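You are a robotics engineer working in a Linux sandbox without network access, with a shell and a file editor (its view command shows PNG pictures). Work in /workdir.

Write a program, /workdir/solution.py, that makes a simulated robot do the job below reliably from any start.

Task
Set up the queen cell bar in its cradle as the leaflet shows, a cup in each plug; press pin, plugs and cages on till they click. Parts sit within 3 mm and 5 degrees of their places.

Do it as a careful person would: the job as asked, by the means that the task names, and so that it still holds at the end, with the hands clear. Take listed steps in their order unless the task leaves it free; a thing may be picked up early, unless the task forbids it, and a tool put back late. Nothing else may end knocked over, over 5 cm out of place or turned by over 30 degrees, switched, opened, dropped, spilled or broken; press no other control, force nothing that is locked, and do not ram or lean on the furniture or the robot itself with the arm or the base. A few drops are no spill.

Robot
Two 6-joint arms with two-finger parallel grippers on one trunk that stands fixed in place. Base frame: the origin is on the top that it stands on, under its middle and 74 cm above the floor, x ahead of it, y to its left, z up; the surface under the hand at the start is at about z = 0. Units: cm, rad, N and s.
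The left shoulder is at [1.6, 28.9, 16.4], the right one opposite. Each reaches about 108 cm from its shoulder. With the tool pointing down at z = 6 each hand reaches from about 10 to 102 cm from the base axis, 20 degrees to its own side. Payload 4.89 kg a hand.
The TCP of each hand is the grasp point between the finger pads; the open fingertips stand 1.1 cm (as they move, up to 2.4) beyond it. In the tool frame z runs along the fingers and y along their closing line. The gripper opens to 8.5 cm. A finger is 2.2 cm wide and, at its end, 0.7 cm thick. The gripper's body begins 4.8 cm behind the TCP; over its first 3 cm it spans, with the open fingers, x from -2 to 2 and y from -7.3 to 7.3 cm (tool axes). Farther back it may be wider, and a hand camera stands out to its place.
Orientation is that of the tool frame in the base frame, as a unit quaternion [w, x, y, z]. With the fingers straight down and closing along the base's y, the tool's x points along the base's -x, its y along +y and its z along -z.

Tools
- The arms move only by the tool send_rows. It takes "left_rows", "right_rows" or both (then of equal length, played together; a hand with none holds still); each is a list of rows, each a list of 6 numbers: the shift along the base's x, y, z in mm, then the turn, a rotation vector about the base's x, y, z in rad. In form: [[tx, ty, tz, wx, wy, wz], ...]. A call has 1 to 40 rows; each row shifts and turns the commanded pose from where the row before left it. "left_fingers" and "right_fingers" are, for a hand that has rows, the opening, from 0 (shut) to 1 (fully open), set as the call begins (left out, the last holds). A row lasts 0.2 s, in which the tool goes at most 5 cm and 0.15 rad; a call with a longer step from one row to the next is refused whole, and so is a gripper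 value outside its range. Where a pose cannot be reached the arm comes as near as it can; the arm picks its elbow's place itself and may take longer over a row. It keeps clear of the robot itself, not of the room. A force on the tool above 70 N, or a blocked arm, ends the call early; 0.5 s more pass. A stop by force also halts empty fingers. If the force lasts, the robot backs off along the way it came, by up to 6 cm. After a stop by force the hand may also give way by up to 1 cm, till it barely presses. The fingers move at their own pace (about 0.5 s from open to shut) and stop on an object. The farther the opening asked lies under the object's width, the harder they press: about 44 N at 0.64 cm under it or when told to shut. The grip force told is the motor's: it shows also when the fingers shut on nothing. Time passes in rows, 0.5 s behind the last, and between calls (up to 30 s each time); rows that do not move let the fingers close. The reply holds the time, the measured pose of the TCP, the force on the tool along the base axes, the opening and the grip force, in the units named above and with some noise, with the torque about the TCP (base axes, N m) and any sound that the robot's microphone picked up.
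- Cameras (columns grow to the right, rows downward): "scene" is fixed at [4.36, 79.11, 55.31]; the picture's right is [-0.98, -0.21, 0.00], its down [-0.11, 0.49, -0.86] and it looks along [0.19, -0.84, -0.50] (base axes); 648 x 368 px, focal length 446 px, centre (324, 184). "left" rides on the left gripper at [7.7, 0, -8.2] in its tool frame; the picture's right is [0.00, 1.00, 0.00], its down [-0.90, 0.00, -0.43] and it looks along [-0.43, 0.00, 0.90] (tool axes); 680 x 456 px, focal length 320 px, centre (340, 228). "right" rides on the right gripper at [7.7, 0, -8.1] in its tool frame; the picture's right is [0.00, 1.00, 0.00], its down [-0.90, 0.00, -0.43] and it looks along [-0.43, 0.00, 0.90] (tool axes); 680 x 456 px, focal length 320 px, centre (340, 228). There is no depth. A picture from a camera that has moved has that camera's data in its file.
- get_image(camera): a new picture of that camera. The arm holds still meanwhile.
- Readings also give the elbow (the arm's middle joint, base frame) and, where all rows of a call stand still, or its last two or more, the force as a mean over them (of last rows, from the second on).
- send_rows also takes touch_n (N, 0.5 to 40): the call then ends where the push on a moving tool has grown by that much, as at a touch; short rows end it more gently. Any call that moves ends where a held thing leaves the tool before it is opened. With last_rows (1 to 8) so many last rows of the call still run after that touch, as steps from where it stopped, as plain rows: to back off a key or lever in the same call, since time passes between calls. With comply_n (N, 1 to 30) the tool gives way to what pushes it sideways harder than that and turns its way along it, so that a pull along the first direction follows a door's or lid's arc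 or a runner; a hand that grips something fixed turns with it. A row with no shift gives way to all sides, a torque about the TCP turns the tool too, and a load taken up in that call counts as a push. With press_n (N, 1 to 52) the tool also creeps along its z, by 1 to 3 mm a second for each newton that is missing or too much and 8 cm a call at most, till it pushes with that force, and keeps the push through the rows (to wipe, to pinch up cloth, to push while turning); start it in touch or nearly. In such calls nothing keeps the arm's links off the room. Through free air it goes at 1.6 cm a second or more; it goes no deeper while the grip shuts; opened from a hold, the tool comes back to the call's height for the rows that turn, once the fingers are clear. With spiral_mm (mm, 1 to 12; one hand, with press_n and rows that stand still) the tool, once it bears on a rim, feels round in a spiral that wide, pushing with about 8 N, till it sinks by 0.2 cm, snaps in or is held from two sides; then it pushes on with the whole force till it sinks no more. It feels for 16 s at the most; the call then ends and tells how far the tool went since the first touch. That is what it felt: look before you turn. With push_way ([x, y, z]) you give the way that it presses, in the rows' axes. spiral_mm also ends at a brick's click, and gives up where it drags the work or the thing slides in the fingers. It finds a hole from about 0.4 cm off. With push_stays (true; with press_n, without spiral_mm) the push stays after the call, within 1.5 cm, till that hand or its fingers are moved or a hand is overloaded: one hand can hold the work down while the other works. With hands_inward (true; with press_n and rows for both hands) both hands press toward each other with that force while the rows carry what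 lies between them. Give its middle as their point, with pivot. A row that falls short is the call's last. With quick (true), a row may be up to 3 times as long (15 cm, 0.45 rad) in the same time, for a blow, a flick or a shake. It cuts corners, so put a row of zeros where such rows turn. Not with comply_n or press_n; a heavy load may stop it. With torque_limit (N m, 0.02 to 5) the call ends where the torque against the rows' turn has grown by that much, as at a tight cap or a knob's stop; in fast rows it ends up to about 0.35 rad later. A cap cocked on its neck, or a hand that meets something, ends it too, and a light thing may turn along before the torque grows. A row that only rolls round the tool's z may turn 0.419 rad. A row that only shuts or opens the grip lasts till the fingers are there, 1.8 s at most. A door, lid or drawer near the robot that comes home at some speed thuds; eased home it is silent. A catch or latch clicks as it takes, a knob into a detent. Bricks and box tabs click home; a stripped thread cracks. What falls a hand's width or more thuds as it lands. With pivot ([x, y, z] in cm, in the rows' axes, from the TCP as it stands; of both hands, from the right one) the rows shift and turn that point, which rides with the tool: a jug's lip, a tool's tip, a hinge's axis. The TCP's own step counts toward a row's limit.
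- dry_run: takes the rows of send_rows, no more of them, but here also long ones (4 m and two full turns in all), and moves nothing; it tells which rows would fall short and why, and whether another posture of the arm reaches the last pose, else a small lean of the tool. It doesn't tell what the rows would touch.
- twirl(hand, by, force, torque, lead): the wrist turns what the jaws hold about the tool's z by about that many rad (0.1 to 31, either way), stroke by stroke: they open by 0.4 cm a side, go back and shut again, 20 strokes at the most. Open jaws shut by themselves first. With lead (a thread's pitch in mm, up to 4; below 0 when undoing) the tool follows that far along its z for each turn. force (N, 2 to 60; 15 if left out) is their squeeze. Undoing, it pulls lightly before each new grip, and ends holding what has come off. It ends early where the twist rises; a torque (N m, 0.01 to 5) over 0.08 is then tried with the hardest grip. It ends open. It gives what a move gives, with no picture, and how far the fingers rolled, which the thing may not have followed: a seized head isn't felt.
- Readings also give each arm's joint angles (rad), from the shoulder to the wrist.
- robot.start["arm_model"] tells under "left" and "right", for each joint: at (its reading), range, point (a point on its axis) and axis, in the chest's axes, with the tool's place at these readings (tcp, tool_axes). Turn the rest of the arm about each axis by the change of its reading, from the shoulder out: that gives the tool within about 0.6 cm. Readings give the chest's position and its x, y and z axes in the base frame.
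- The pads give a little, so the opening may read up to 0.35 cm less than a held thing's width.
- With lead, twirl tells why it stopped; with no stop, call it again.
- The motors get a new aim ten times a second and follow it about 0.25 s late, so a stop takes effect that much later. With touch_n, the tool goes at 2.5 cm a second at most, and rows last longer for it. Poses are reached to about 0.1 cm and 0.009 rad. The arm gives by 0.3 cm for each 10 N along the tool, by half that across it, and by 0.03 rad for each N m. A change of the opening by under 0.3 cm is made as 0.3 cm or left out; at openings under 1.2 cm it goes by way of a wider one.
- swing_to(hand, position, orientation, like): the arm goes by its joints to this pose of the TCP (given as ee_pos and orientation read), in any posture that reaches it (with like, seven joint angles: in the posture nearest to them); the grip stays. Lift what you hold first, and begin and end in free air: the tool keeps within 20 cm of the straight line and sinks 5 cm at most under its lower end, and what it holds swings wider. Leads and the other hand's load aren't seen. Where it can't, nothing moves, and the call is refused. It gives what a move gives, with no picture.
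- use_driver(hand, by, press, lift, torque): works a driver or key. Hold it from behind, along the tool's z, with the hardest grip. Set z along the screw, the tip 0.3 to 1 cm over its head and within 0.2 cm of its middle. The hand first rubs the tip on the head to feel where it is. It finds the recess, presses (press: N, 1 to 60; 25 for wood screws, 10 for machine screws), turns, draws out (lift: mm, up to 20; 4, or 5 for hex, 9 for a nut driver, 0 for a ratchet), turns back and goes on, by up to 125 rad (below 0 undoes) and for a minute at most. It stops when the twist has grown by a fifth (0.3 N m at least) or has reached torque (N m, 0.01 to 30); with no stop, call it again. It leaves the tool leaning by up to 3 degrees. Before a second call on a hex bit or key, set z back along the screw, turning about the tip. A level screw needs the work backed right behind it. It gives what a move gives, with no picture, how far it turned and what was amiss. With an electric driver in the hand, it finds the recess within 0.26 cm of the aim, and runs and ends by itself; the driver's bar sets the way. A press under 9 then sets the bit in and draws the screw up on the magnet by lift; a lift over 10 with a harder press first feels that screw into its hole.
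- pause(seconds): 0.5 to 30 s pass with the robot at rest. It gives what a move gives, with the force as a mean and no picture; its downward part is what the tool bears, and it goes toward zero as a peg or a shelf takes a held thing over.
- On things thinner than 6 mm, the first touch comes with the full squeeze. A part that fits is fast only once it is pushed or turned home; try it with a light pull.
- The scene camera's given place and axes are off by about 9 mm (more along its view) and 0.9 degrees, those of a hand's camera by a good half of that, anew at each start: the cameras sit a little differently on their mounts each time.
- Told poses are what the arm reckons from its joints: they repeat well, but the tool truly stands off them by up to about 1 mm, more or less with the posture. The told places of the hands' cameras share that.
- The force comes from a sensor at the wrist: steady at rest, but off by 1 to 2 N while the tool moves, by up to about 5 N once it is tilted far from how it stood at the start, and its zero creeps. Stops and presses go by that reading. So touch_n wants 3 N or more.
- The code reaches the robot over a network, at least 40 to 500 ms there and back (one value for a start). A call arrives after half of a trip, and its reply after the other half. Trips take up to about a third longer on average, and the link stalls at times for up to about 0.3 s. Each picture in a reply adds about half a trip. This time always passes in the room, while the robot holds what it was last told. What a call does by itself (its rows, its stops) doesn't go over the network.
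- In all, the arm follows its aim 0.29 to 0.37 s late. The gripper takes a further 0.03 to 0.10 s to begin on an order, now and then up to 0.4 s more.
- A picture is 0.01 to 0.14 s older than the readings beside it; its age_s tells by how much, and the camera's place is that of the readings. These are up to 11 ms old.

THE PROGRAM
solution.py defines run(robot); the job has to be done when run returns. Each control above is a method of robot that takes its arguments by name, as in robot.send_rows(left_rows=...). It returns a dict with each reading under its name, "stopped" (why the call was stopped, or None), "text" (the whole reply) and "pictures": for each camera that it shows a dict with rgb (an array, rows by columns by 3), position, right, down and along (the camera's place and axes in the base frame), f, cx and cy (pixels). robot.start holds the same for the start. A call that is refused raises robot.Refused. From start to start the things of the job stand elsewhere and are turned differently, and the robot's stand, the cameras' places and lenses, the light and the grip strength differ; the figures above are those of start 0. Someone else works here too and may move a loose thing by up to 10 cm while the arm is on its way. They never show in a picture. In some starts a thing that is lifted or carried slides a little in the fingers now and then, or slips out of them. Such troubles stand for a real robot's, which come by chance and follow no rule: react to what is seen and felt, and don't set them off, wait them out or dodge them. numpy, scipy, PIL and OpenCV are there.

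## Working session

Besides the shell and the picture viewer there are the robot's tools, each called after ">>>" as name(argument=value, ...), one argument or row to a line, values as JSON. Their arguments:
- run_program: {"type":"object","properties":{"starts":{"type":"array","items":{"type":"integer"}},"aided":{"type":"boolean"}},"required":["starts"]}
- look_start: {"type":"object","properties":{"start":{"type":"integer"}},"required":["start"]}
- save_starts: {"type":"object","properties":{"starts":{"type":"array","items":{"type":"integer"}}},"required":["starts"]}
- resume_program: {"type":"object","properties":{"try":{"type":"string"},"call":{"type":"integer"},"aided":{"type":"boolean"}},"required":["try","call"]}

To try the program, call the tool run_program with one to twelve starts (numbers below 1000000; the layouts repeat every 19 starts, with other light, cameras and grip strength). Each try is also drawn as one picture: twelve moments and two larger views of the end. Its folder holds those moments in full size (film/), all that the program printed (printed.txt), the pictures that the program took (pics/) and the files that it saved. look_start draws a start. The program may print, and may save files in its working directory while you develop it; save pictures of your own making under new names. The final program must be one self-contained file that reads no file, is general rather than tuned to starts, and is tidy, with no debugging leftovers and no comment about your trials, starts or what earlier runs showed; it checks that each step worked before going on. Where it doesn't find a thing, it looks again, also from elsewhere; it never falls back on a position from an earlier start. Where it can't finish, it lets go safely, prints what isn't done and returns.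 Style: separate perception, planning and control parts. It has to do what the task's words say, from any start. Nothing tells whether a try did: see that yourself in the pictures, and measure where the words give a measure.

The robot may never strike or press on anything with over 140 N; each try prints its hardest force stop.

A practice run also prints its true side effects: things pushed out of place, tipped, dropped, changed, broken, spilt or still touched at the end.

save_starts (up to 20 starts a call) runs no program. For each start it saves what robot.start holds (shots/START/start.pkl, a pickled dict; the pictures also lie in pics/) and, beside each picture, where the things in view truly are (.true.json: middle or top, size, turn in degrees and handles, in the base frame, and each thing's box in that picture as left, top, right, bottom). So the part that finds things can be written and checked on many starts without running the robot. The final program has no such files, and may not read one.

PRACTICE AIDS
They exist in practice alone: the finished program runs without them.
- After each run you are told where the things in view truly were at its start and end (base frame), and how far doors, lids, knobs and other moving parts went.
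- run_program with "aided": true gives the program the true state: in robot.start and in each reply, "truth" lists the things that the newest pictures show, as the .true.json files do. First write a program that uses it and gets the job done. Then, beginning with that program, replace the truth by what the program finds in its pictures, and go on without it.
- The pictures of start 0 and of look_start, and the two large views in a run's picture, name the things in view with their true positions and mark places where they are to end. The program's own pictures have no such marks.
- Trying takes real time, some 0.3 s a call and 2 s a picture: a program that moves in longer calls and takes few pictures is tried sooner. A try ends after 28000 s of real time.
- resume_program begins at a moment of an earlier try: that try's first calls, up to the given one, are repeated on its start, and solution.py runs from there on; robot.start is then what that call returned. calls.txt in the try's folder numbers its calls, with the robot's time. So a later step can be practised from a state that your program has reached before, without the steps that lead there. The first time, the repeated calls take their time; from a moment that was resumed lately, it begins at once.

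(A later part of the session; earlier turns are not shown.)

```bash
cd /workdir && wc -l src/*.py && cat src/a_head.py src/b_view.py
```

```text
   377 src/a_head.py
   209 src/b_view.py
   243 src/c_find.py
   119 src/c_locate.py
   183 src/c_stray.py
   155 src/c_world.py
    87 src/d_kin.py
   136 src/e_plan.py
   326 src/f_grasp.py
   204 src/g_ctrl.py
   461 src/h_job.py
  2500 total
"""Sets up the queen cell bar: bar into the cradle, then pin, plugs, cups and cages.

Lengths are in cm, angles in rad, forces in N.  The file has five parts:
shapes (what the things and the hand look like), perception (pictures to
poses), planning (grasps and paths that touch nothing), control (the arms)
and the job itself.
"""
import contextlib
import functools
import itertools
from dataclasses import dataclass

import cv2
import numpy as np
from scipy.spatial import ConvexHull, cKDTree
from scipy.spatial.transform import Rotation

# =============================================================================
# Shapes
# =============================================================================

UP = np.array([0.0, 0.0, 1.0])
TOOL_DOWN = np.diag([-1.0, 1.0, -1.0])
UPRIGHT, LYING, INVERTED = 1, 0, -1  # stances, by the upward share of a thing's axis
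LOCKED = 1e-4  # the spread of a fit's parameter that is not to change


def first(results):
    """The first of some results that is not None, or else None."""
    return next(filter(None, results), None)


def turn(vector):
    return Rotation.from_rotvec(vector).as_matrix()


def unit(vector):
    return vector / (np.linalg.norm(vector, axis=-1, keepdims=True) + 1e-12)


def wrap(angle):
    return (angle + np.pi) % (2 * np.pi) - np.pi


def heading(yaw):
    return np.array([np.cos(yaw), np.sin(yaw), 0.0])


def tool_axes(yaw, tilt=0.0, roll=0.0):
    """Tool orientation; a positive tilt raises the camera's side of the hand."""
    return Rotation.from_euler("ZYX", [yaw, tilt, roll]).as_matrix() @ TOOL_DOWN


def tool_angles(axes):
    return Rotation.from_matrix(axes @ TOOL_DOWN).as_euler("ZYX")


@dataclass(eq=False)
class Pose:
    p: np.ndarray
    R: np.ndarray

    def __matmul__(self, other):
        return Pose(self.p + self.R @ other.p, self.R @ other.R)

    def inverse(self):
        return Pose(-self.R.T @ self.p, self.R.T)

    def apply(self, points):
        return points @ self.R.T + self.p

    def shifted(self, shift):
        return Pose(self.p + shift, self.R)

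    def is_near(self, other, distance, angle):
        return np.linalg.norm(self.p - other.p) < distance and np.sum(self.R * other.R) > 1 + 2 * np.cos(angle)

    @property
    def axis(self):
        return self.R[:, 2]

    @property
    def yaw(self):
        return np.arctan2(self.R[1, 0], self.R[0, 0])


def level_pose(x, y, z, yaw=0.0):
    return Pose(np.array([x, y, z], float), turn(UP * yaw))


def axis_pose(foot, axis):
    """Pose of a round part from the middle of its foot and its axis."""
    z = unit(np.asarray(axis, float))
    y = unit(np.cross(UP, z)) if abs(z[2]) < 0.999 else unit(np.cross(z, [1.0, 0.0, 0.0]))
    return Pose(np.asarray(foot, float), np.column_stack([np.cross(y, z), y, z]))


def stacked(poses):
    return np.array([pose.p for pose in poses]), np.array([pose.R for pose in poses])


def circle(x, radius, z, count):
    """Points and tangents of a level circle."""
    a = (np.arange(count) + 0.5) * 2 * np.pi / count
    c, s = np.cos(a), np.sin(a)
    return np.column_stack([x + radius * c, radius * s, np.full(count, z)]), np.column_stack([-s, c, 0 * c])


def segment(a, b, pitch):
    """Points and tangents of a straight edge, without its ends."""
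    a, b = np.array(a, float), np.array(b, float)
    count = int(np.linalg.norm(b - a) / pitch) + 1
    t = 0.05 + 0.9 * (np.arange(count)[:, None] + 0.5) / count
    return a + t * (b - a), np.tile(unit(b - a), (count, 1))


def corners(box):
    return np.array(list(itertools.product(*zip(*box))), float)


class Shape:
    """A union of boxes (two corners) and upright cylinders (x, radius, from z, to z), with round edges (x, radius, z)."""

    def __init__(self, name, boxes=(), cylinders=(), rings=(), pitch=0.25):
        self.name, self.boxes, self.cylinders, self.pitch = name, boxes, cylinders, pitch
        self.solids = [corners(box) for box in boxes]
        self.solids += [np.vstack([circle(x, r, z, 24)[0] for z in ends]) for x, r, *ends in cylinders]
        self.rims = [segment(a, b, pitch) for box in boxes
                     for a, b in itertools.combinations(corners(box), 2) if np.sum(a != b) == 1]
        self.rims += [circle(x, r, z, max(12, int(2 * np.pi * r / pitch))) for x, r, z in rings]
        self.cloud = self.surface_points()

    def surface_points(self, pitch=0.35):
        def steps(a, b):
            return np.linspace(a, b, int((b - a) / pitch) + 2)

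        points = []
        for lo, hi in self.boxes:
            grid = np.stack(np.meshgrid(*map(steps, lo, hi)), axis=-1).reshape(-1, 3)
            points.append(grid[((grid == hi) | (grid == lo)).any(1)])
        for x, r, *ends in self.cylinders:
            rings = [(r, z) for z in steps(*ends)] + [(q, z) for q in steps(0, r)[:-1] for z in ends]
            points += [circle(x, q, z, int(2 * np.pi * q / pitch) + 2)[0] for q, z in rings]
        return np.vstack(points)

    def hides(self, points, eye):
        """Which points, in the shape's frame, the shape hides from the eye."""
        rays = eye - points
        rays[np.abs(rays) < 1e-9] = 1e-9
        hidden = np.zeros(len(points), bool)
        for lo, hi in self.boxes:
            a, b = (np.add(lo, 0.01) - points) / rays, (np.subtract(hi, 0.01) - points) / rays
            hidden |= np.minimum(a, b).max(1).clip(0) < np.maximum(a, b).min(1)
        square = (rays[:, :2] ** 2).sum(1)
        for x, r, bottom, top in self.cylinders:
            offset = points[:, :2] - (x, 0)
            middle = -(offset * rays[:, :2]).sum(1) / square
            half = np.sqrt((middle ** 2 - ((offset ** 2).sum(1) - (r - 0.01) ** 2) / square).clip(0))
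            a, b = (bottom - 0.001 - points[:, 2]) / rays[:, 2], (top - 0.002 - points[:, 2]) / rays[:, 2]
            enter, leave = np.maximum(np.minimum(a, b), middle - half), np.minimum(np.maximum(a, b), middle + half)
            hidden |= enter.clip(0.002) < leave
        return hidden

    def edges(self, eye):
        """Points and tangents of the edges and outlines that the eye can see."""
        lines = list(self.rims)
        for x, r, bottom, top in self.cylinders:
            bearing = np.arctan2(eye[1], eye[0] - x)
            spread = np.arccos(min(1, r / (np.hypot(eye[0] - x, eye[1]) + 1e-9)))
            for side in (bearing - spread, bearing + spread):
                foot = r * heading(side) + (x, 0, 0)
                lines.append(segment(foot + bottom * UP, foot + top * UP, self.pitch))
        points, tangents = (np.vstack(column) for column in zip(*lines))
        seen = ~self.hides(points, eye)
        return points[seen], tangents[seen]


class RoundPart(Shape):
    """A small part, round about z, which runs from its foot to its top.

    profile: radius and z of its corners.  mouth: the same for its opening.
    band: from which z to which the fingers take it.  floor: the lowest z for
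    a fingertip while it goes home.  home: its foot's height over the bar's
    underside when seated.  hover: how far over that it is clear of all.
    squeeze: how far under its width the fingers are set.  press: the force
    that seats it.  stances: how it can rest on the table, the usual way first.
    leans: further rests, aslant on two rims, that only a fall brings about.
    short: how far over home the fingers leave it, to be pressed on from above.
    """

    def __init__(self, name, colour, profile, mouth, band, floor, home, hover, squeeze, press, clicks, stances,
                 leans=(), short=0.0):
        self.profile, self.rests = np.array(profile), stances + leans
        self.radius, self.length = max(r for r, _ in profile), profile[-1][1]
        cylinders = [(0, min(a[0], b[0]), a[1], b[1]) for a, b in zip(profile, profile[1:]) if b[1] > a[1]]
        super().__init__(name, cylinders=cylinders, rings=[(0, *ring) for ring in profile + mouth],
                         pitch=0.18 * self.radius)
        self.colour, self.band, self.floor, self.home, self.hover = colour, band, floor, home, hover
        self.squeeze, self.press, self.clicks, self.stances, self.short = squeeze, press, clicks, stances, short
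        self.width = 2 * max(r for r, z in profile if z == band[1])
        self.middle = UP * self.length / 2
        self.is_slender = profile[0][0] < 0.5
        self.spheres = np.array([(0, 0, z, 1.15 * self.radius) for z in np.linspace(
            0.6 * self.radius, self.length - 0.6 * self.radius, round(self.length / self.radius))])

    def resting(self, stance, x, y, yaw=0.0):
        """Its pose on the table, given its middle and the bearing of its top."""
        level = np.sqrt(1 - stance ** 2)
        axis = level * heading(yaw) + stance * UP
        height = ((self.profile - (0, self.length / 2)) @ (level, -stance)).max()
        return axis_pose(np.array([x, y, height]) - axis * self.length / 2, axis)


class Bar(Shape):
    """The cell bar: x along it, z up from its underside."""

    RINGS = (-9.5, -3.5, 3.5, 9.5)
    TIPPING = {LYING: np.radians(46), INVERTED: np.radians(126)}  # rolls from which it falls on toward upright

    def __init__(self):
        super().__init__("bar", boxes=[((-14.5, -1.25, 0), (14.5, 1.25, 1.0))],
                         cylinders=[(x, 1.25, 1.0, 1.8) for x in self.RINGS],
                         rings=[(x, *ring) for x in self.RINGS for ring in ((1.25, 1.0), (1.25, 1.8), (0.82, 1.8))]
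                         + [(0, 0.3, 1.0)], pitch=0.4)
        self.colour, self.width, self.squeeze, self.press, self.clicks = "cream", 2.5, 0.7, 12, False
        self.floor, self.home, self.hover, self.short = 0.15, 0.0, 3.0, 0.0
        self.stances, self.rests = (UPRIGHT,), (UPRIGHT, LYING, INVERTED)
        self.middle, self.radius, self.length, self.is_slender = 0.5 * UP, 1.25, 1.8, False
        self.spheres = np.array([(x, y, 0.9, 1.0) for x in np.linspace(-13.7, 13.7, 24) for y in (-0.4, 0.4)])

    def rolled(self, roll, x, y, yaw):
        """Its pose when it touches the table rolled about its length, given its middle."""
        axes = turn(UP * yaw) @ turn((roll, 0, 0))
        return Pose((x, y, -(self.cloud @ axes[2]).min()) - axes @ self.middle * (1, 1, 0), axes)

    def resting(self, stance, x, y, yaw=0.0):
        return self.rolled((1 - stance) * np.pi / 2, x, y, yaw)


class Leaflet:
    """The standing leaflet: x along its lower edge, y toward its reader."""

    def __init__(self):
        profile = np.array([(9.65, 0), (-3.9, 26.5), (-9.65, 0)])
        self.solids = [np.array([(x, y, z) for x in (-21, 21) for y, z in profile])]
        shares = np.linspace(0, 1, 40)[:, None]
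        slopes = np.vstack([foot + shares * (profile[1] - foot) for foot in profile[::2]])
        ends = np.vstack([np.linspace(a, b, 20) for a, b in zip(slopes[:40], slopes[40:])])
        self.cloud = np.array([(x, *point) for x in np.linspace(-21, 21, 56) for point in slopes]
                              + [(x, *point) for x in (-21, 21) for point in ends])
        self.faces = ConvexHull(self.solids[0]).equations

    def hides(self, points, eye):
        """Which points lie behind the leaflet or are lost against its print."""
        slopes = (points - eye) @ self.faces[:, :3].T + 1e-9
        cuts = (1.2 - self.faces[:, 3] - self.faces[:, :3] @ eye) / slopes
        return np.where(slopes < 0, cuts, 0).max(1) < np.where(slopes > 0, cuts, np.inf).min(1)


def cradle_boxes():
    boxes = [((-16.96, -3.78, 0.25), (16.96, 3.78, 1.0)), ((-14.54, -0.99, 1.0), (14.54, 0.99, 2.6))]
    for end in (1, -1):
        spans = [((14.54, -2.16), (15.95, 2.16)), ((12.62, 1.3), (14.54, 2.16)), ((12.62, -2.16), (14.54, -1.3))]
        for (x0, y0), (x1, y1) in spans:
            boxes.append(((min(end * x0, end * x1), y0, 1.0), (max(end * x0, end * x1), y1, 3.43)))
    return boxes


LEAFLET = Leaflet()
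CRADLE = Shape("cradle", boxes=cradle_boxes(), pitch=0.6)
RAIL_TOP = 2.6
BAR = Bar()
PIN = RoundPart("pin", "blue", [(0.18, 0), (0.29, 0.12), (0.29, 0.8), (0.79, 0.8), (0.79, 1.9), (0.68, 2.0)], [],
                band=(0.8, 1.9), floor=0.45, home=0.2, hover=3.0, squeeze=1.58, press=17, clicks=True,
                stances=(LYING, INVERTED), short=0.45)
PLUG = RoundPart("plug", "cream",
                 [(0.68, 0), (0.8, 0.12), (0.8, 0.7), (1.05, 0.7), (1.05, 1.55), (0.8, 1.55), (0.8, 2.2)],
                 [(0.5, 2.2)], band=(0.7, 1.55), floor=0.9, home=1.1, hover=3.0, squeeze=0.8, press=25, clicks=True,
                 stances=(UPRIGHT, LYING, INVERTED), leans=(0.41,))
CUP = RoundPart("cup", "brown", [(0.36, 0), (0.47, 0.12), (0.47, 0.62), (0.59, 0.62), (0.59, 1.7)], [(0.43, 1.7)],
                band=(0.62, 1.7), floor=0.8, home=2.7, hover=3.0, squeeze=0.25, press=6, clicks=False,
                stances=(UPRIGHT, LYING, INVERTED))
CAGE = RoundPart("cage", "orange", [(1.5, 0), (1.5, 1.38), (1.43, 1.38), (1.43, 6.5), (1.43, 7.22)], [(1.3, 0)],
                 band=(1.38, 7.22), floor=3.6, home=1.0, hover=5.5, squeeze=0.7, press=25, clicks=True,
                 stances=(LYING, UPRIGHT, INVERTED))


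@dataclass(eq=False)
class Thing:
    shape: Shape
    pose: Pose
    detail: float = 0.0  # pixels per cm in the picture that the pose is from

    @property
    def stance(self):
        return int(np.sign(self.pose.axis[2])) if abs(self.pose.axis[2]) > 0.7 else LYING

    @property
    def is_usual(self):
        return self.stance == self.shape.stances[0]

    @property
    def is_overturned(self):
        return self.stance == INVERTED or self.shape is BAR and self.stance == LYING

    @property
    def is_on_table(self):
        return self.cloud[:, 2].min() < 0.2

    @property
    def middle(self):
        return self.pose.apply(self.shape.middle)

    @property
    def cloud(self):
        return self.pose.apply(self.shape.cloud)

    @property
    def spheres(self):
        return np.column_stack([self.pose.apply(self.shape.spheres[:, :3]), self.shape.spheres[:, 3]])

    @property
    def flipped(self):
        return Thing(self.shape, axis_pose(self.pose.apply(2 * self.shape.middle), -self.pose.axis), self.detail)

    def is_like(self, other):
        return (self.shape is other.shape and np.linalg.norm(self.middle - other.middle) < 0.5
                and self.pose.axis @ other.pose.axis > 0.98)

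    def overlaps(self, other):
        a, b = self.spheres[:, None], other.spheres
        return (np.linalg.norm(a[..., :3] - b[:, :3], axis=2) < 0.65 * (a[..., 3] + b[:, 3])).any()


def fingertip(opening):
    """How far the fingertips stand beyond the TCP; the fingers swing on parallel links."""
    return np.sqrt(5.7 ** 2 - (0.5 * opening - 0.65) ** 2) - 3.32


PAD_HALF_WIDTH = 1.1
FULL_OPENING = 8.5
CAMERA_MOUNT = Pose(np.array([7.7, 0.0, -8.1]), Rotation.from_euler("zyx", [np.pi / 2, -0.445, 0]).as_matrix())


def hand_spheres(opening):
    """Rows of x, y, z, radius in the tool frame: (the two pads, the rest of the hand)."""
    tip, gap = fingertip(opening), opening / 2
    pads, rest = [], []
    for side in (1, -1):
        pads += [(x, side * (gap + y), tip, 0.0) for x in (-1.1, 0, 1.1) for y in (0, 0.72)]
        pads += [(x, side * (gap + 0.36), tip - z, 0.37) for x in (-0.75, 0, 0.75) for z in (0.37, 1, 1.7, 2.5, 3.3)]
        pads += [(x, side * (gap + y), tip - z, 0.55) for x in (-0.3, 0.3) for y, z in ((0.7, 1.5), (0.9, 2.4), (1, 3.3))]
        joint, knuckle = np.array([gap + 1.5, tip - 4.8]), np.array([5.8, -7.4])
        for y, z in np.linspace(joint, knuckle, 4):
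            rest += [(x, side * y, z, 1.5) for x in (-0.5, 0.5)]
        rest += [(0, side * 2.6, -6.9, 2.2), (0, side * 4.2, -9.2, 2.2)]
    rest += [(0, 0, -6.9, 2.2), (0, 0, -10.6, 4.0), (0, 0, -13.0, 4.2)]
    rest += [(8.4, 0, -9.6, 2.3), (5.3, 0, -11.3, 1.6), (-4.0, 0, -9.4, 1.9), (-4.0, 0, -11.6, 1.9)]
    return np.array(pads), np.array(rest)


def finger_solids(opening):
    """Corners, in the tool frame, of convex solids that cover the fingers and their links."""
    tip, gap = fingertip(opening), opening / 2
    solids = []
    for side in ((1, 1, 1), (1, -1, 1)):
        pad = corners(((-1.15, gap, tip - 3.8), (1.15, gap + 0.75, tip)))
        back = corners(((-0.9, gap + 0.3, tip - 5.6), (0.9, gap + 2.0, tip - 2.6)))
        joint = corners(((-1.0, gap + 0.6, tip - 5.8), (1.0, gap + 2.3, tip - 4.1)))
        knuckle = corners(((-1.0, 4.8, -8.2), (1.0, 7.0, -6.6)))
        link = corners(((-2.0, 0.6, -8.2), (2.0, 2.4, -7.0)))
        solids += [np.vstack(parts) * side for parts in ((pad,), (pad[::2], back, pad[1::2] * (0.7, 1, 1) + (0, 0.3, -0.6)),
                                                         (joint, knuckle), (joint, link))]
    return solids


BALL = unit(np.array([v for v in itertools.product((-1, 0, 1), repeat=3) if any(v)], float)) * 1.1


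# =============================================================================
# Perception
# =============================================================================

class Camera:
    """What is learnt about a hand camera: how it sits, how high its arm truly stands, its colours."""

    def __init__(self):
        self.correction = Pose(np.zeros(3), np.eye(3))
        self.lift = np.zeros(3)
        self.table_tone = None


class View:
    """One picture, with its pixels sorted by colour."""

    def __init__(self, picture, camera, tool, opening, robot_spheres):
        axes = np.column_stack([picture["right"], picture["down"], picture["along"]])
        self.told = Pose(np.array(picture["position"], float), Rotation.from_matrix(axes).as_matrix())
        self.camera, self.tool, self.opening, self.robot_spheres = camera, tool, opening, robot_spheres
        self.focal, self.centre = picture["f"], np.array([picture["cx"], picture["cy"]]) - 0.5
        rgb = np.asarray(picture["rgb"], np.float32)
        self.size = rgb.shape[:2]
        self.lab = cv2.cvtColor(cv2.GaussianBlur(rgb, (0, 0), 0.6) / 255, cv2.COLOR_RGB2Lab) * np.float32([1, 1.5, 1])
        self.colours = self.sort_colours(cv2.GaussianBlur(rgb, (0, 0), 0.8))
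        self.robot_mask = None, None

    def sort_colours(self, rgb):
        """Colours are told by their ratios, measured against the table's."""
        log = np.log(rgb + 8)
        ratios = log[..., [0, 2]] - log[..., [1]]
        if self.camera.table_tone is None:
            lit = ratios[rgb[..., 1] > 0.8 * np.median(rgb[..., 1])]
            self.camera.table_tone = np.median(lit[lit[:, 0] < np.percentile(lit[:, 0], 10) + 0.08], axis=0)
        red, blue = np.moveaxis(ratios - self.camera.table_tone, 2, 0)
        self.blueness = blue
        table = (red < 0.15) & (np.abs(blue) < 0.27)
        light = rgb[..., 1] / (np.median(rgb[..., 1][table]) if table.any() else 100)
        orange = (blue < -0.55) & (red > 0.55)
        brown = (red + 0.5 * blue > 0.36) & (red > 0.38) & ~orange
        plain = ~table & ~orange & ~brown & (blue < 0.27)
        cream = plain & ((light > 0.85) | (light > 0.45) & (blue < -0.1))
        return {"table": table, "blue": blue >= 0.27, "orange": orange, "brown": brown,
                "cream": cream, "dark": plain & ~cream}

    @property
    def blocked(self):
        """Pixels that the fingers or the arms may cover."""
        if self.robot_mask[0] is not self.camera.correction:
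            self.robot_mask = self.camera.correction, self.draw_robot()
        return self.robot_mask[1]

    def draw_robot(self):
        mask = np.zeros(self.size, np.uint8)
        for solid in finger_solids(self.opening):
            self.fill(mask, self.tool.apply(solid))
        mask = cv2.dilate(mask, np.ones((9, 9), np.uint8))
        local = self.pose.inverse().apply(self.robot_spheres[:, :3])
        for centre, depth, radius in zip(self.robot_spheres[:, :3], local[:, 2], self.robot_spheres[:, 3]):
            if depth > radius + 1:
                self.fill(mask, centre + radius * BALL)
        return mask > 0

    @property
    def pose(self):
        return (self.told @ self.camera.correction).shifted(self.camera.lift)

    def project(self, points, pose=None):
        pose = pose or self.pose
        local = (points - pose.p) @ pose.R
        return self.focal * local[..., :2] / local[..., 2:].clip(0.3) + self.centre

    def on_level(self, pixels, z):
        """Where the rays of these pixels meet the level z."""
        flat = (np.asarray(pixels, float) - self.centre) / self.focal
        pose = self.pose
        rays = np.concatenate([flat, np.ones(flat.shape[:-1] + (1,))], axis=-1) @ pose.R.T
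        return pose.p + rays * (z - pose.p[2]) / np.minimum(rays[..., 2:], -1e-3)

    def scale_at(self, point):
        """Pixels per cm."""
        return self.focal / max(1.0, (point - self.pose.p) @ self.pose.axis)

    def detail_at(self, point):
        """Pixels per cm of table top, foreshortening included."""
        return self.scale_at(point) * unit(self.pose.p - point)[2]

    def inside(self, pixels, margin=2):
        return ((pixels > margin) & (pixels < np.array(self.size[::-1]) - 1 - margin)).all(-1)

    def read(self, mask, pixels, *layers):
        columns, rows = np.moveaxis(np.clip(np.rint(pixels), 0, np.array(self.size[::-1]) - 1).astype(int), -1, 0)
        return mask[(*layers, rows, columns)]

    def shows(self, points, others=()):
        """Which points are in the picture, with neither the robot nor the other things before them."""
        pixels = self.project(points)
        return self.inside(pixels) & ~self.read(self.blocked, pixels) & ~self.is_behind(points, others)

    def is_behind(self, points, others):
        behind = np.zeros(points.shape[:-1], bool)
        for other in others:
            back = other.pose.inverse()
            behind |= other.shape.hides(back.apply(points), back.apply(self.pose.p))
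        return behind

    def edge_maps(self):
        """For eight bearings of an edge's normal: how clear an edge of that bearing passes near each pixel."""
        right, down = (cv2.Sobel(self.lab, cv2.CV_32F, *order) / 8 for order in ((1, 0), (0, 1)))
        slopes = [np.linalg.norm(right * np.cos(a) + down * np.sin(a), axis=2) for a in np.arange(8) * np.pi / 8]
        clear = [((slopes[i] - 1.5 * slopes[i - 4] - 0.5) / 3).clip(0, 1).astype(np.float32) for i in range(8)]
        return np.array([cv2.GaussianBlur(cv2.dilate(layer, np.ones((3, 3))), (0, 0), 1.2) for layer in clear])

    def fill(self, mask, solid):
        """Paints a convex solid, given by its corners, into a mask."""
        pose = self.pose
        depth = (solid - pose.p) @ pose.axis - 1.0
        front, back = solid[depth > 0], solid[depth <= 0]
        if not len(front):
            return
        near, far = depth[depth > 0, None, None], depth[None, depth <= 0, None]
        cut = (front[:, None] + (back[None] - front[:, None]) * near / (near - far)).reshape(-1, 3)
        hull = cv2.convexHull(np.rint(8 * self.project(np.vstack([front, cut]))).astype(np.int32))
        cv2.fillConvexPoly(mask, hull, 1, shift=3)

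    def silhouette(self, things, grown=0):
        mask = np.zeros(self.size, np.uint8)
        for thing in things:
            for solid in thing.shape.solids:
                self.fill(mask, thing.pose.apply(solid))
        return cv2.dilate(mask, np.ones((2 * grown + 1,) * 2, np.uint8)) > 0

    def sample(self, pixels):
        grid = pixels.reshape(len(pixels), -1, 2).astype(np.float32)
        values = cv2.remap(self.lab, grid, None, cv2.INTER_LINEAR, borderMode=cv2.BORDER_REPLICATE)
        return values.reshape(pixels.shape[:-1] + (3,))


def perpendicular(directions):
    return unit(directions)[..., ::-1] * (-1, 1)


class EdgeMatch:
    """The edges of a thing's model, each paired with the nearest strong edge in a picture."""

    def __init__(self, view, thing, reach, blocked, others=(), shift=0.0):
        self.view = view
        points, tangents = thing.shape.edges(thing.pose.inverse().apply(view.pose.p))
        pixels = view.project(thing.pose.apply(points))
        normals = perpendicular(view.project(thing.pose.apply(points + 0.01 * tangents)) - pixels)
        pixels = pixels + shift
        self.expected = len(points)
        seen = view.inside(pixels, 3) & ~view.read(blocked, pixels) & ~view.is_behind(thing.pose.apply(points), others)
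        self.points, self.normals, pixels = points[seen], normals[seen], pixels[seen]
        self.offsets, self.strength = self.search(pixels, reach) if seen.any() else (np.zeros(0), np.zeros(0))
        self.found = pixels + self.offsets[:, None] * self.normals
        self.weights = (self.strength / 5).clip(0, 1) * (self.strength > 1.2)

    def search(self, pixels, reach):
        steps = np.arange(-reach - 1, reach + 1.01, 0.5)
        across = pixels[:, None] + steps[:, None] * self.normals[:, None]
        along = perpendicular(self.normals)[:, None]
        profile = sum(self.view.sample(across + k * along) for k in (-1, 0, 1)) / 3
        slope = np.linalg.norm(profile[:, 2:] - profile[:, :-2], axis=2)
        before, here, after = slope[:, :-2], slope[:, 1:-1], slope[:, 2:]
        merit = np.sqrt(here) * ((here >= before) & (here >= after)) * np.exp(-(steps[2:-2] / reach) ** 2)
        best = np.arange(len(pixels)), merit.argmax(1)
        between = 0.25 * (before - after)[best] / np.minimum((before - 2 * here + after)[best], -1e-6)
        return steps[2:-2][best[1]] + between.clip(-0.5, 0.5), here[best] * (merit[best] > 0)

    def errors(self, pose, camera_pose=None):
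        pixels = self.view.project(pose.apply(self.points), camera_pose)
        return ((pixels - self.found) * self.normals).sum(1) * self.weights

    @property
    def support(self):
        """For each edge point, from 0 to 1, how well the picture bears it out."""
        return self.weights * np.exp(-(self.offsets / 1.2) ** 2)


def improve(errors, x, prior, spread, scale):
    """One Gauss-Newton step in which errors well over the scale count little."""
    base = errors(x)
    slopes = np.column_stack([(errors(x + step) - base) / 1e-4 for step in 1e-4 * np.eye(len(x))])
    step = np.zeros(len(x))
    for _ in range(8):
        weighted = slopes.T / (1 + ((base + slopes @ step) / scale) ** 2)
        step = -np.linalg.solve(weighted @ slopes + np.diag(spread ** -2.0), weighted @ base + (x - prior) / spread ** 2)
    return x + step


def refine(views, shape, pose_of, start, spread, reaches, blocked=None, others=()):
    """Moves a model, by the parameters of pose_of, till its edges lie on the pictures' edges."""
    x = np.array(start, float)
    blocked = blocked or [view.blocked for view in views]
    for reach in reaches:
        matches = [EdgeMatch(view, Thing(shape, pose_of(x)), reach, mask, others) for view, mask in zip(views, blocked)]

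        def errors(y):
            pose = pose_of(y)
            return np.concatenate([match.errors(pose) for match in matches])

        x = improve(errors, x, start, np.array(spread, float), max(0.5, reach / 3))
    return x, [EdgeMatch(view, Thing(shape, pose_of(x)), 2, mask, others) for view, mask in zip(views, blocked)]
```

```bash
cd /workdir && cat src/c_find.py && cat rv.py
```

```text
def disc(size):
    return cv2.getStructuringElement(cv2.MORPH_ELLIPSE, (int(size) // 2 * 2 + 1,) * 2)


def opened(mask, size):
    return cv2.morphologyEx(mask.astype(np.uint8), cv2.MORPH_OPEN, disc(size)) > 0


def closed(mask, size):
    return cv2.morphologyEx(mask.astype(np.uint8), cv2.MORPH_CLOSE, disc(size)) > 0


def grown(mask, size):
    return cv2.dilate(mask.astype(np.uint8), disc(size)) > 0


class TableMap:
    """A grid over the table top, for gathering what several pictures show of it."""

    PITCH = 0.4
    POINTS = np.stack(np.meshgrid(np.arange(-14, 90, PITCH), np.arange(-90, 90, PITCH), [0.0], indexing="ij"), -1)[:, :, 0]

    @classmethod
    def share(cls, views, masks, z=0.0):
        """For each cell, in what share of the views that see it the mask is set."""
        hits, seen = 0, 0
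        for view, mask in zip(views, masks):
            pixels = view.project(cls.POINTS + z * UP)
            shown = view.inside(pixels) & ~view.read(view.blocked, pixels)
            hits, seen = hits + (shown & view.read(mask, pixels)), seen + shown
        return hits / np.maximum(seen, 1)

    @classmethod
    def oblongs(cls, evidence, length, width, yaws, allowed=True):
        """Yields the merit and pose of oblongs that are full of evidence with none round them, best first."""
        steps = cls.PITCH * np.arange(-(half := int(np.hypot(length, width) / 2 / cls.PITCH) + 6), half + 1)
        merits = []
        for yaw in yaws:
            along = np.abs(steps[:, None] * np.cos(yaw) + steps * np.sin(yaw)) - length / 2
            across = np.abs(steps * np.cos(yaw) - steps[:, None] * np.sin(yaw)) - width / 2
            out = np.maximum(along, across)
            inner, border = (out < 0) & (out > -2), (out > 0) & (out < 1.6)
            kernel = inner / inner.sum() - border / border.sum()
            merits.append(cv2.filter2D(evidence.astype(np.float32), -1, kernel, borderType=cv2.BORDER_REPLICATE))
        merit, turned = np.where(allowed, np.max(merits, axis=0), -1), np.argmax(merits, axis=0)
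        while True:
            cell = np.unravel_index(merit.argmax(), merit.shape)
            yield merit[cell], level_pose(*cls.POINTS[cell], yaws[turned[cell]])
            merit[np.linalg.norm(cls.POINTS - cls.POINTS[cell], axis=2) < 3] = -1


def find_cradle(views):
    brown = TableMap.share(views, [view.colours["brown"] for view in views], 1.2)
    merit, pose = next(TableMap.oblongs(brown, 34.5, 8, np.radians(np.arange(0, 180, 2))))
    return pose if merit > 0.5 else None


def best_shift(view, thing, mask, reach):
    """The shift in pixels that lays a thing's silhouette best on a mask."""
    model = view.silhouette([thing])[reach:-reach, reach:-reach].astype(np.float32)
    evidence = np.where(view.blocked, 0, np.where(mask, 1, -1)).astype(np.float32)
    column, row = cv2.minMaxLoc(cv2.matchTemplate(evidence, model, cv2.TM_CCORR))[3]
    return np.array([column, row]) - reach


def calibrate(views, cradle):
    """Finds from several views of the cradle how their camera sits, and where the cradle is.

    Each view may also stand off a little by itself, as the arm's told poses do.
    Returns the cradle's pose and the share of its edges that the pictures bear out.
    """
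    camera = views[0].camera
    spread = np.r_[3, 3, 0.1, 0.02, [0.6] * 3, [0.012] * 3, [0.01] * 3 * len(views)]
    x = prior = np.r_[cradle.p[:2], cradle.yaw, np.zeros(len(spread) - 3)]

    def unpack(y):
        return level_pose(y[0], y[1], 0, y[2]), y[3] * UP, Pose(y[4:7], turn(y[7:10])), y[10:].reshape(-1, 3)

    def errors(y):
        pose, lift, correction, offsets = unpack(y)
        return np.concatenate([match.errors(pose, (match.view.told @ correction).shifted(lift + offset))
                               for match, offset in zip(matches, offsets)])

    pose, camera.lift, camera.correction, offsets = unpack(x)
    for reach, scale, by_colour in [(7, 30, True), (6, 3, True), (5, 1.5, True), (4, 1, False)] + [(2.5, 0.5, False)] * 3:
        matches = []
        for view, offset in zip(views, offsets):
            thing = Thing(CRADLE, pose.shifted(-offset))
            shift = best_shift(view, thing, view.colours["brown"], 50) if by_colour else 0.0
            matches.append(EdgeMatch(view, thing, reach, view.blocked, shift=shift))
        x = improve(errors, x, prior, spread, scale)
        pose, camera.lift, camera.correction, offsets = unpack(x)
    return pose, np.concatenate([match.support for match in matches]).mean()


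def find_leaflet(views):
    free = TableMap.share(views, [view.colours["table"] for view in views]) > 0
    x, y, _ = np.moveaxis(TableMap.POINTS, 2, 0)
    merit, pose = next(TableMap.oblongs(~free, 42, 19.3, np.radians(np.arange(66, 115, 1.5)),
                                        (x > 45) & (x < 75) & (np.abs(y) < 42)))
    return Thing(LEAFLET, pose) if merit > 0.3 else None


def fit_level_bar(views, pose):
    """The bar lying upright near this pose, and how well the pictures bear out both its rings and the whole."""
    def pose_of(x):
        return level_pose(x[0], x[1], 0, x[2])

    x, matches = refine(views, BAR, pose_of, [*pose.p[:2], pose.yaw], [1, 1, 0.1], (5, 4, 3, 2, 2))
    support = np.concatenate([match.support for match in matches])
    on_rings = np.concatenate([match.points[:, 2] > 1.5 for match in matches])
    quality = min(support[on_rings].mean(), support.mean()) if on_rings.sum() > 20 else 0.0
    return Thing(BAR, pose_of(x), views[0].detail_at(pose.p)), quality


def find_bar(views):
    """The bar if it lies upright on the table."""
    wood = TableMap.share(views, [view.colours["cream"] | view.colours["brown"] for view in views], 0.9)
    for merit, pose in itertools.islice(TableMap.oblongs(wood, 29.2, 2.7, np.radians(np.arange(0, 180, 1.5))), 8):
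        if merit > 0.4:
            fits = [fit_level_bar(views, pose.shifted(along * pose.R[:, 0])) for along in (-1.4, -0.7, 0, 0.7, 1.4)]
            bar, quality = max(fits, key=lambda fit: fit[1])
            if quality > 0.5:
                return bar
    return None


DIRECTIONS = np.array([heading(a)[:2] for a in np.arange(24) * np.pi / 12])


def part_masks(view, shape):
    """Yields masks in which such a part may stand out, ever stricter so as to part it from neighbours."""
    colours, blue = view.colours, view.blueness
    if shape is PIN:
        yield colours["blue"]
        yield blue > 0.18
    elif shape is PLUG:
        for limit in (-1, -0.22, -0.18, -0.14):
            yield opened(colours["cream"] & (blue > limit), 3)
    elif shape is CUP:
        yield ~colours["table"] & ~opened(colours["cream"], 3) & ~colours["blue"] | colours["brown"]
        yield closed(colours["brown"], 5)
    else:
        yield opened(closed(~colours["table"], 5), 5)
        for limit in (-0.3, -0.42, -0.55, -0.75):
            yield opened(closed(~colours["table"] & (blue < limit), 7), 5)


def patches(view, shape, mask, ignored):
    """Yields the pixels of each whole patch of the mask that has this part's size and colour."""
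    count, labels, stats, centres = cv2.connectedComponentsWithStats((mask & ~ignored).astype(np.uint8))
    for i in range(1, count):
        left, top, width, height, area = stats[i]
        scale = view.scale_at(view.on_level(centres[i], shape.radius))
        if scale < 4.5 or not 1.4 * shape.radius ** 2 < area / scale ** 2 < 4.5 * shape.radius * shape.length:
            continue
        if not view.inside(np.array([(left, top), (left + width, top + height)]), 3).all():
            continue
        window = np.s_[top - 4:top + height + 4, left - 4:left + width + 4]
        patch = labels[window] == i
        ring = grown(patch, 9) & ~grown(patch, 5)
        least_share = {CAGE: 0.08, CUP: 0.15}.get(shape, 0.5)
        if (view.colours[shape.colour][window][patch].mean() > least_share
                and view.colours["table"][window][ring].mean() > 0.4
                and not view.blocked[window][grown(patch, 3)].any()):
            yield np.argwhere(patch)[:, ::-1] + (left - 4, top - 4)


def outline_guesses(view, shape, pixels):
    """The resting poses whose outlines are most like the patch's, as (misfit in cm, stance, x, y, yaw)."""
    reach = (pixels @ DIRECTIONS.T).max(0)
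    centre = 2 * (reach @ DIRECTIONS) / len(DIRECTIONS)
    hull = np.vstack(shape.solids)
    best = []
    for stance in shape.rests:
        height = shape.resting(stance, 0, 0).apply(shape.middle)[2]
        place = view.on_level(centre, height)
        guesses = []
        for yaw in np.arange(36) * np.pi / 18 if abs(stance) < 1 else [0.0]:
            gaps = reach - (view.project(shape.resting(stance, *place[:2], yaw).apply(hull)) @ DIRECTIONS.T).max(0)
            shift = 2 * (gaps @ DIRECTIONS) / len(DIRECTIONS)
            gaps = gaps - DIRECTIONS @ shift
            misfit = np.sqrt(np.mean((gaps - np.clip(gaps.mean(), -1, 1)) ** 2)) / view.scale_at(place)
            guesses.append((misfit, stance, *view.on_level(centre + shift, height)[:2], yaw))
        opposite = [guess for guess in guesses if abs(wrap(guess[4] - min(guesses)[4])) > 2.6]
        best += [min(some) for some in (guesses, opposite) if some]
    return best


def lattice_contrast(view, thing):
    """Above zero if a cage's plain band lies at the end where this pose has it."""
    eye = thing.pose.inverse().apply(view.pose.p)
    around = np.arctan2(eye[1], eye[0]) + np.linspace(-0.75, 0.75, 21)
    ring = 1.45 * np.array([heading(a) for a in around])
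    roughness = []
    for heights in (np.linspace(0.55, 1.05, 5), CAGE.length - np.linspace(0.55, 1.05, 5)):
        points = thing.pose.apply(ring + heights[:, None, None] * UP)
        if view.shows(points).mean() < 0.9:
            return 0.0
        values = view.sample(view.project(points))
        roughness.append(np.linalg.norm(values[:, 4:] + values[:, :-4] - 2 * values[:, 2:-2], axis=2).mean())
    return np.log((roughness[1] + 0.5) / (roughness[0] + 0.5))


def fit_resting(view, shape, stance, x, y, yaw, blocked, reaches=(3, 2, 2)):
    """A round part resting near this place, and the match of its edges."""
    def pose_of(v):
        return shape.resting(stance, *v)

    v, (match,) = refine([view], shape, pose_of, [x, y, yaw], [0.5, 0.5, 0.3], reaches, [blocked])
    return Thing(shape, pose_of(v), view.detail_at(pose_of(v).p)), match


def explain(view, shape, pixels, ignored):
    """The resting part that best explains a patch, or None."""
    guesses = outline_guesses(view, shape, pixels)
    scale = view.scale_at(np.r_[guesses[0][2:4], shape.radius])
    allowed = 0.05 * shape.radius + 0.02 * shape.length + 0.5 / scale
    best, best_merit = None, -0.2
    for misfit, stance, x, y, yaw in guesses:
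        if misfit > allowed:
            continue
        thing, match = fit_resting(view, shape, stance, x, y, yaw, ignored)
        usual = stance == shape.stances[0]
        merit = (match.support - 0.4).sum() / len(shape.rims[0][0]) / 4 - misfit / allowed + usual * (0.2 + 4 / scale) + 0.2
        if shape is CAGE and stance == LYING:
            merit += lattice_contrast(view, thing)
        if len(match.points) > (0.7 if usual else 0.8) * match.expected and match.support.mean() > 0.4 and merit > best_merit:
            best, best_merit = thing, merit
    return best


def find_parts(view, ignored):
    """The round parts that lie free on the table in one picture."""
    found, taken = [], np.zeros(view.size, bool)
    for shape in (CAGE, PIN, PLUG, CUP):
        for mask in part_masks(view, shape):
            for pixels in patches(view, shape, mask, ignored):
                thing = view.read(taken, pixels).mean() < 0.5 and explain(view, shape, pixels, ignored)
                if thing:
                    found.append(thing)
                    taken |= view.silhouette([thing], 1)
    return found
from devlib import *
SH={s.name:s for s in (BAR,PIN,PLUG,CUP,CAGE,CRADLE)}; SH['leaflet']=LEAFLET
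def th(t): return Thing(SH[t[0]],Pose(t[1],t[2]),t[3])
class Run:
    def __init__(s,d):
        s.d=d='/workdir/runs/'+d; s.R=[]
        f=open(d+'/rec.pkl','rb')
        while True:
            try: s.R.append(pickle.load(f))
            except Exception: break
        s.files=[x for x in sorted(glob.glob(d+'/pics/*.png'),key=lambda x:int(os.path.basename(x).split('_')[0])) if not os.path.basename(x).startswith('000')]
        s.V={r['n']:r for r in s.R if r['kind']=='view'}
    def view(s,n):
        r=s.V[n]; last=[x for x in s.V.values() if x['hand']==r['hand']][-1]['cam']
        c=Camera(); c.correction=Pose(last[0],last[1]); c.lift=last[2]; c.table_tone=last[3]
        rgb=cv2.imread(s.files[n-1])[:,:,::-1].copy()
        v=View(dict(r['pic'],rgb=rgb),c,Pose(*r['tool']),r['opening'],r['spheres']); v.rgb=rgb; v.truth=r['truth']; v.n=n; return v
    def kind(s,k): return [r for r in s.R if r['kind']==k]
    def bench(s,n):
        r=[r for r in s.kind('bench') if r['n']<=n][-1]; F=[th(t) for t in r['fixed']]
        b=Bench(F[0].pose,F[1] if len(F)>1 else None); b.loose=[th(t) for t in r['loose']]; b.seated=[th(t) for t in r['seated']]
        sh=b.bare.shape
        if len(r["bare"])*8>=sh[0]*sh[1]: b.bare,b.covered=(np.unpackbits(r[k])[:sh[0]*sh[1]].reshape(sh)>0 for k in('bare','covered'))
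        return b
def planner(b): return Planner(KIN,{h:k.spheres(k.pose_at(1,-.3,1.1),8.5) for h,k in KIN.items()},b)
def label(im,t): cv2.putText(im,t,(3,14),0,.5,(0,255,255),1); return im
def auto(v,things,size=360):
    w=max(30,min(220,.75*v.scale_at(things[0].middle)*max(2.5,getattr(things[0].shape,'length',29)))); return zoom(v,things,w=w,s=size/2/w)
if __name__=='__main__':
    R=Run(sys.argv[1]); ims=[]
    for n in map(int,sys.argv[2:]):
        v=R.view(abs(n)); L=[r for r in R.R if r['kind'].startswith('locate') and r['n']==n]
        if L: ims+=[label(auto(v,[th(L[0]['thing'])],456),f'#{n} guess'),label(auto(v,[th(L[0]['found'])],456),f"fit {L[0]['support']:.2f}")]
        else: ims.append(label(bgr(v),f'#{abs(n)}'))
    mont(ims,'v/m.jpg',min(len(ims),4 if ims[0].shape[1]<500 else 3))
```

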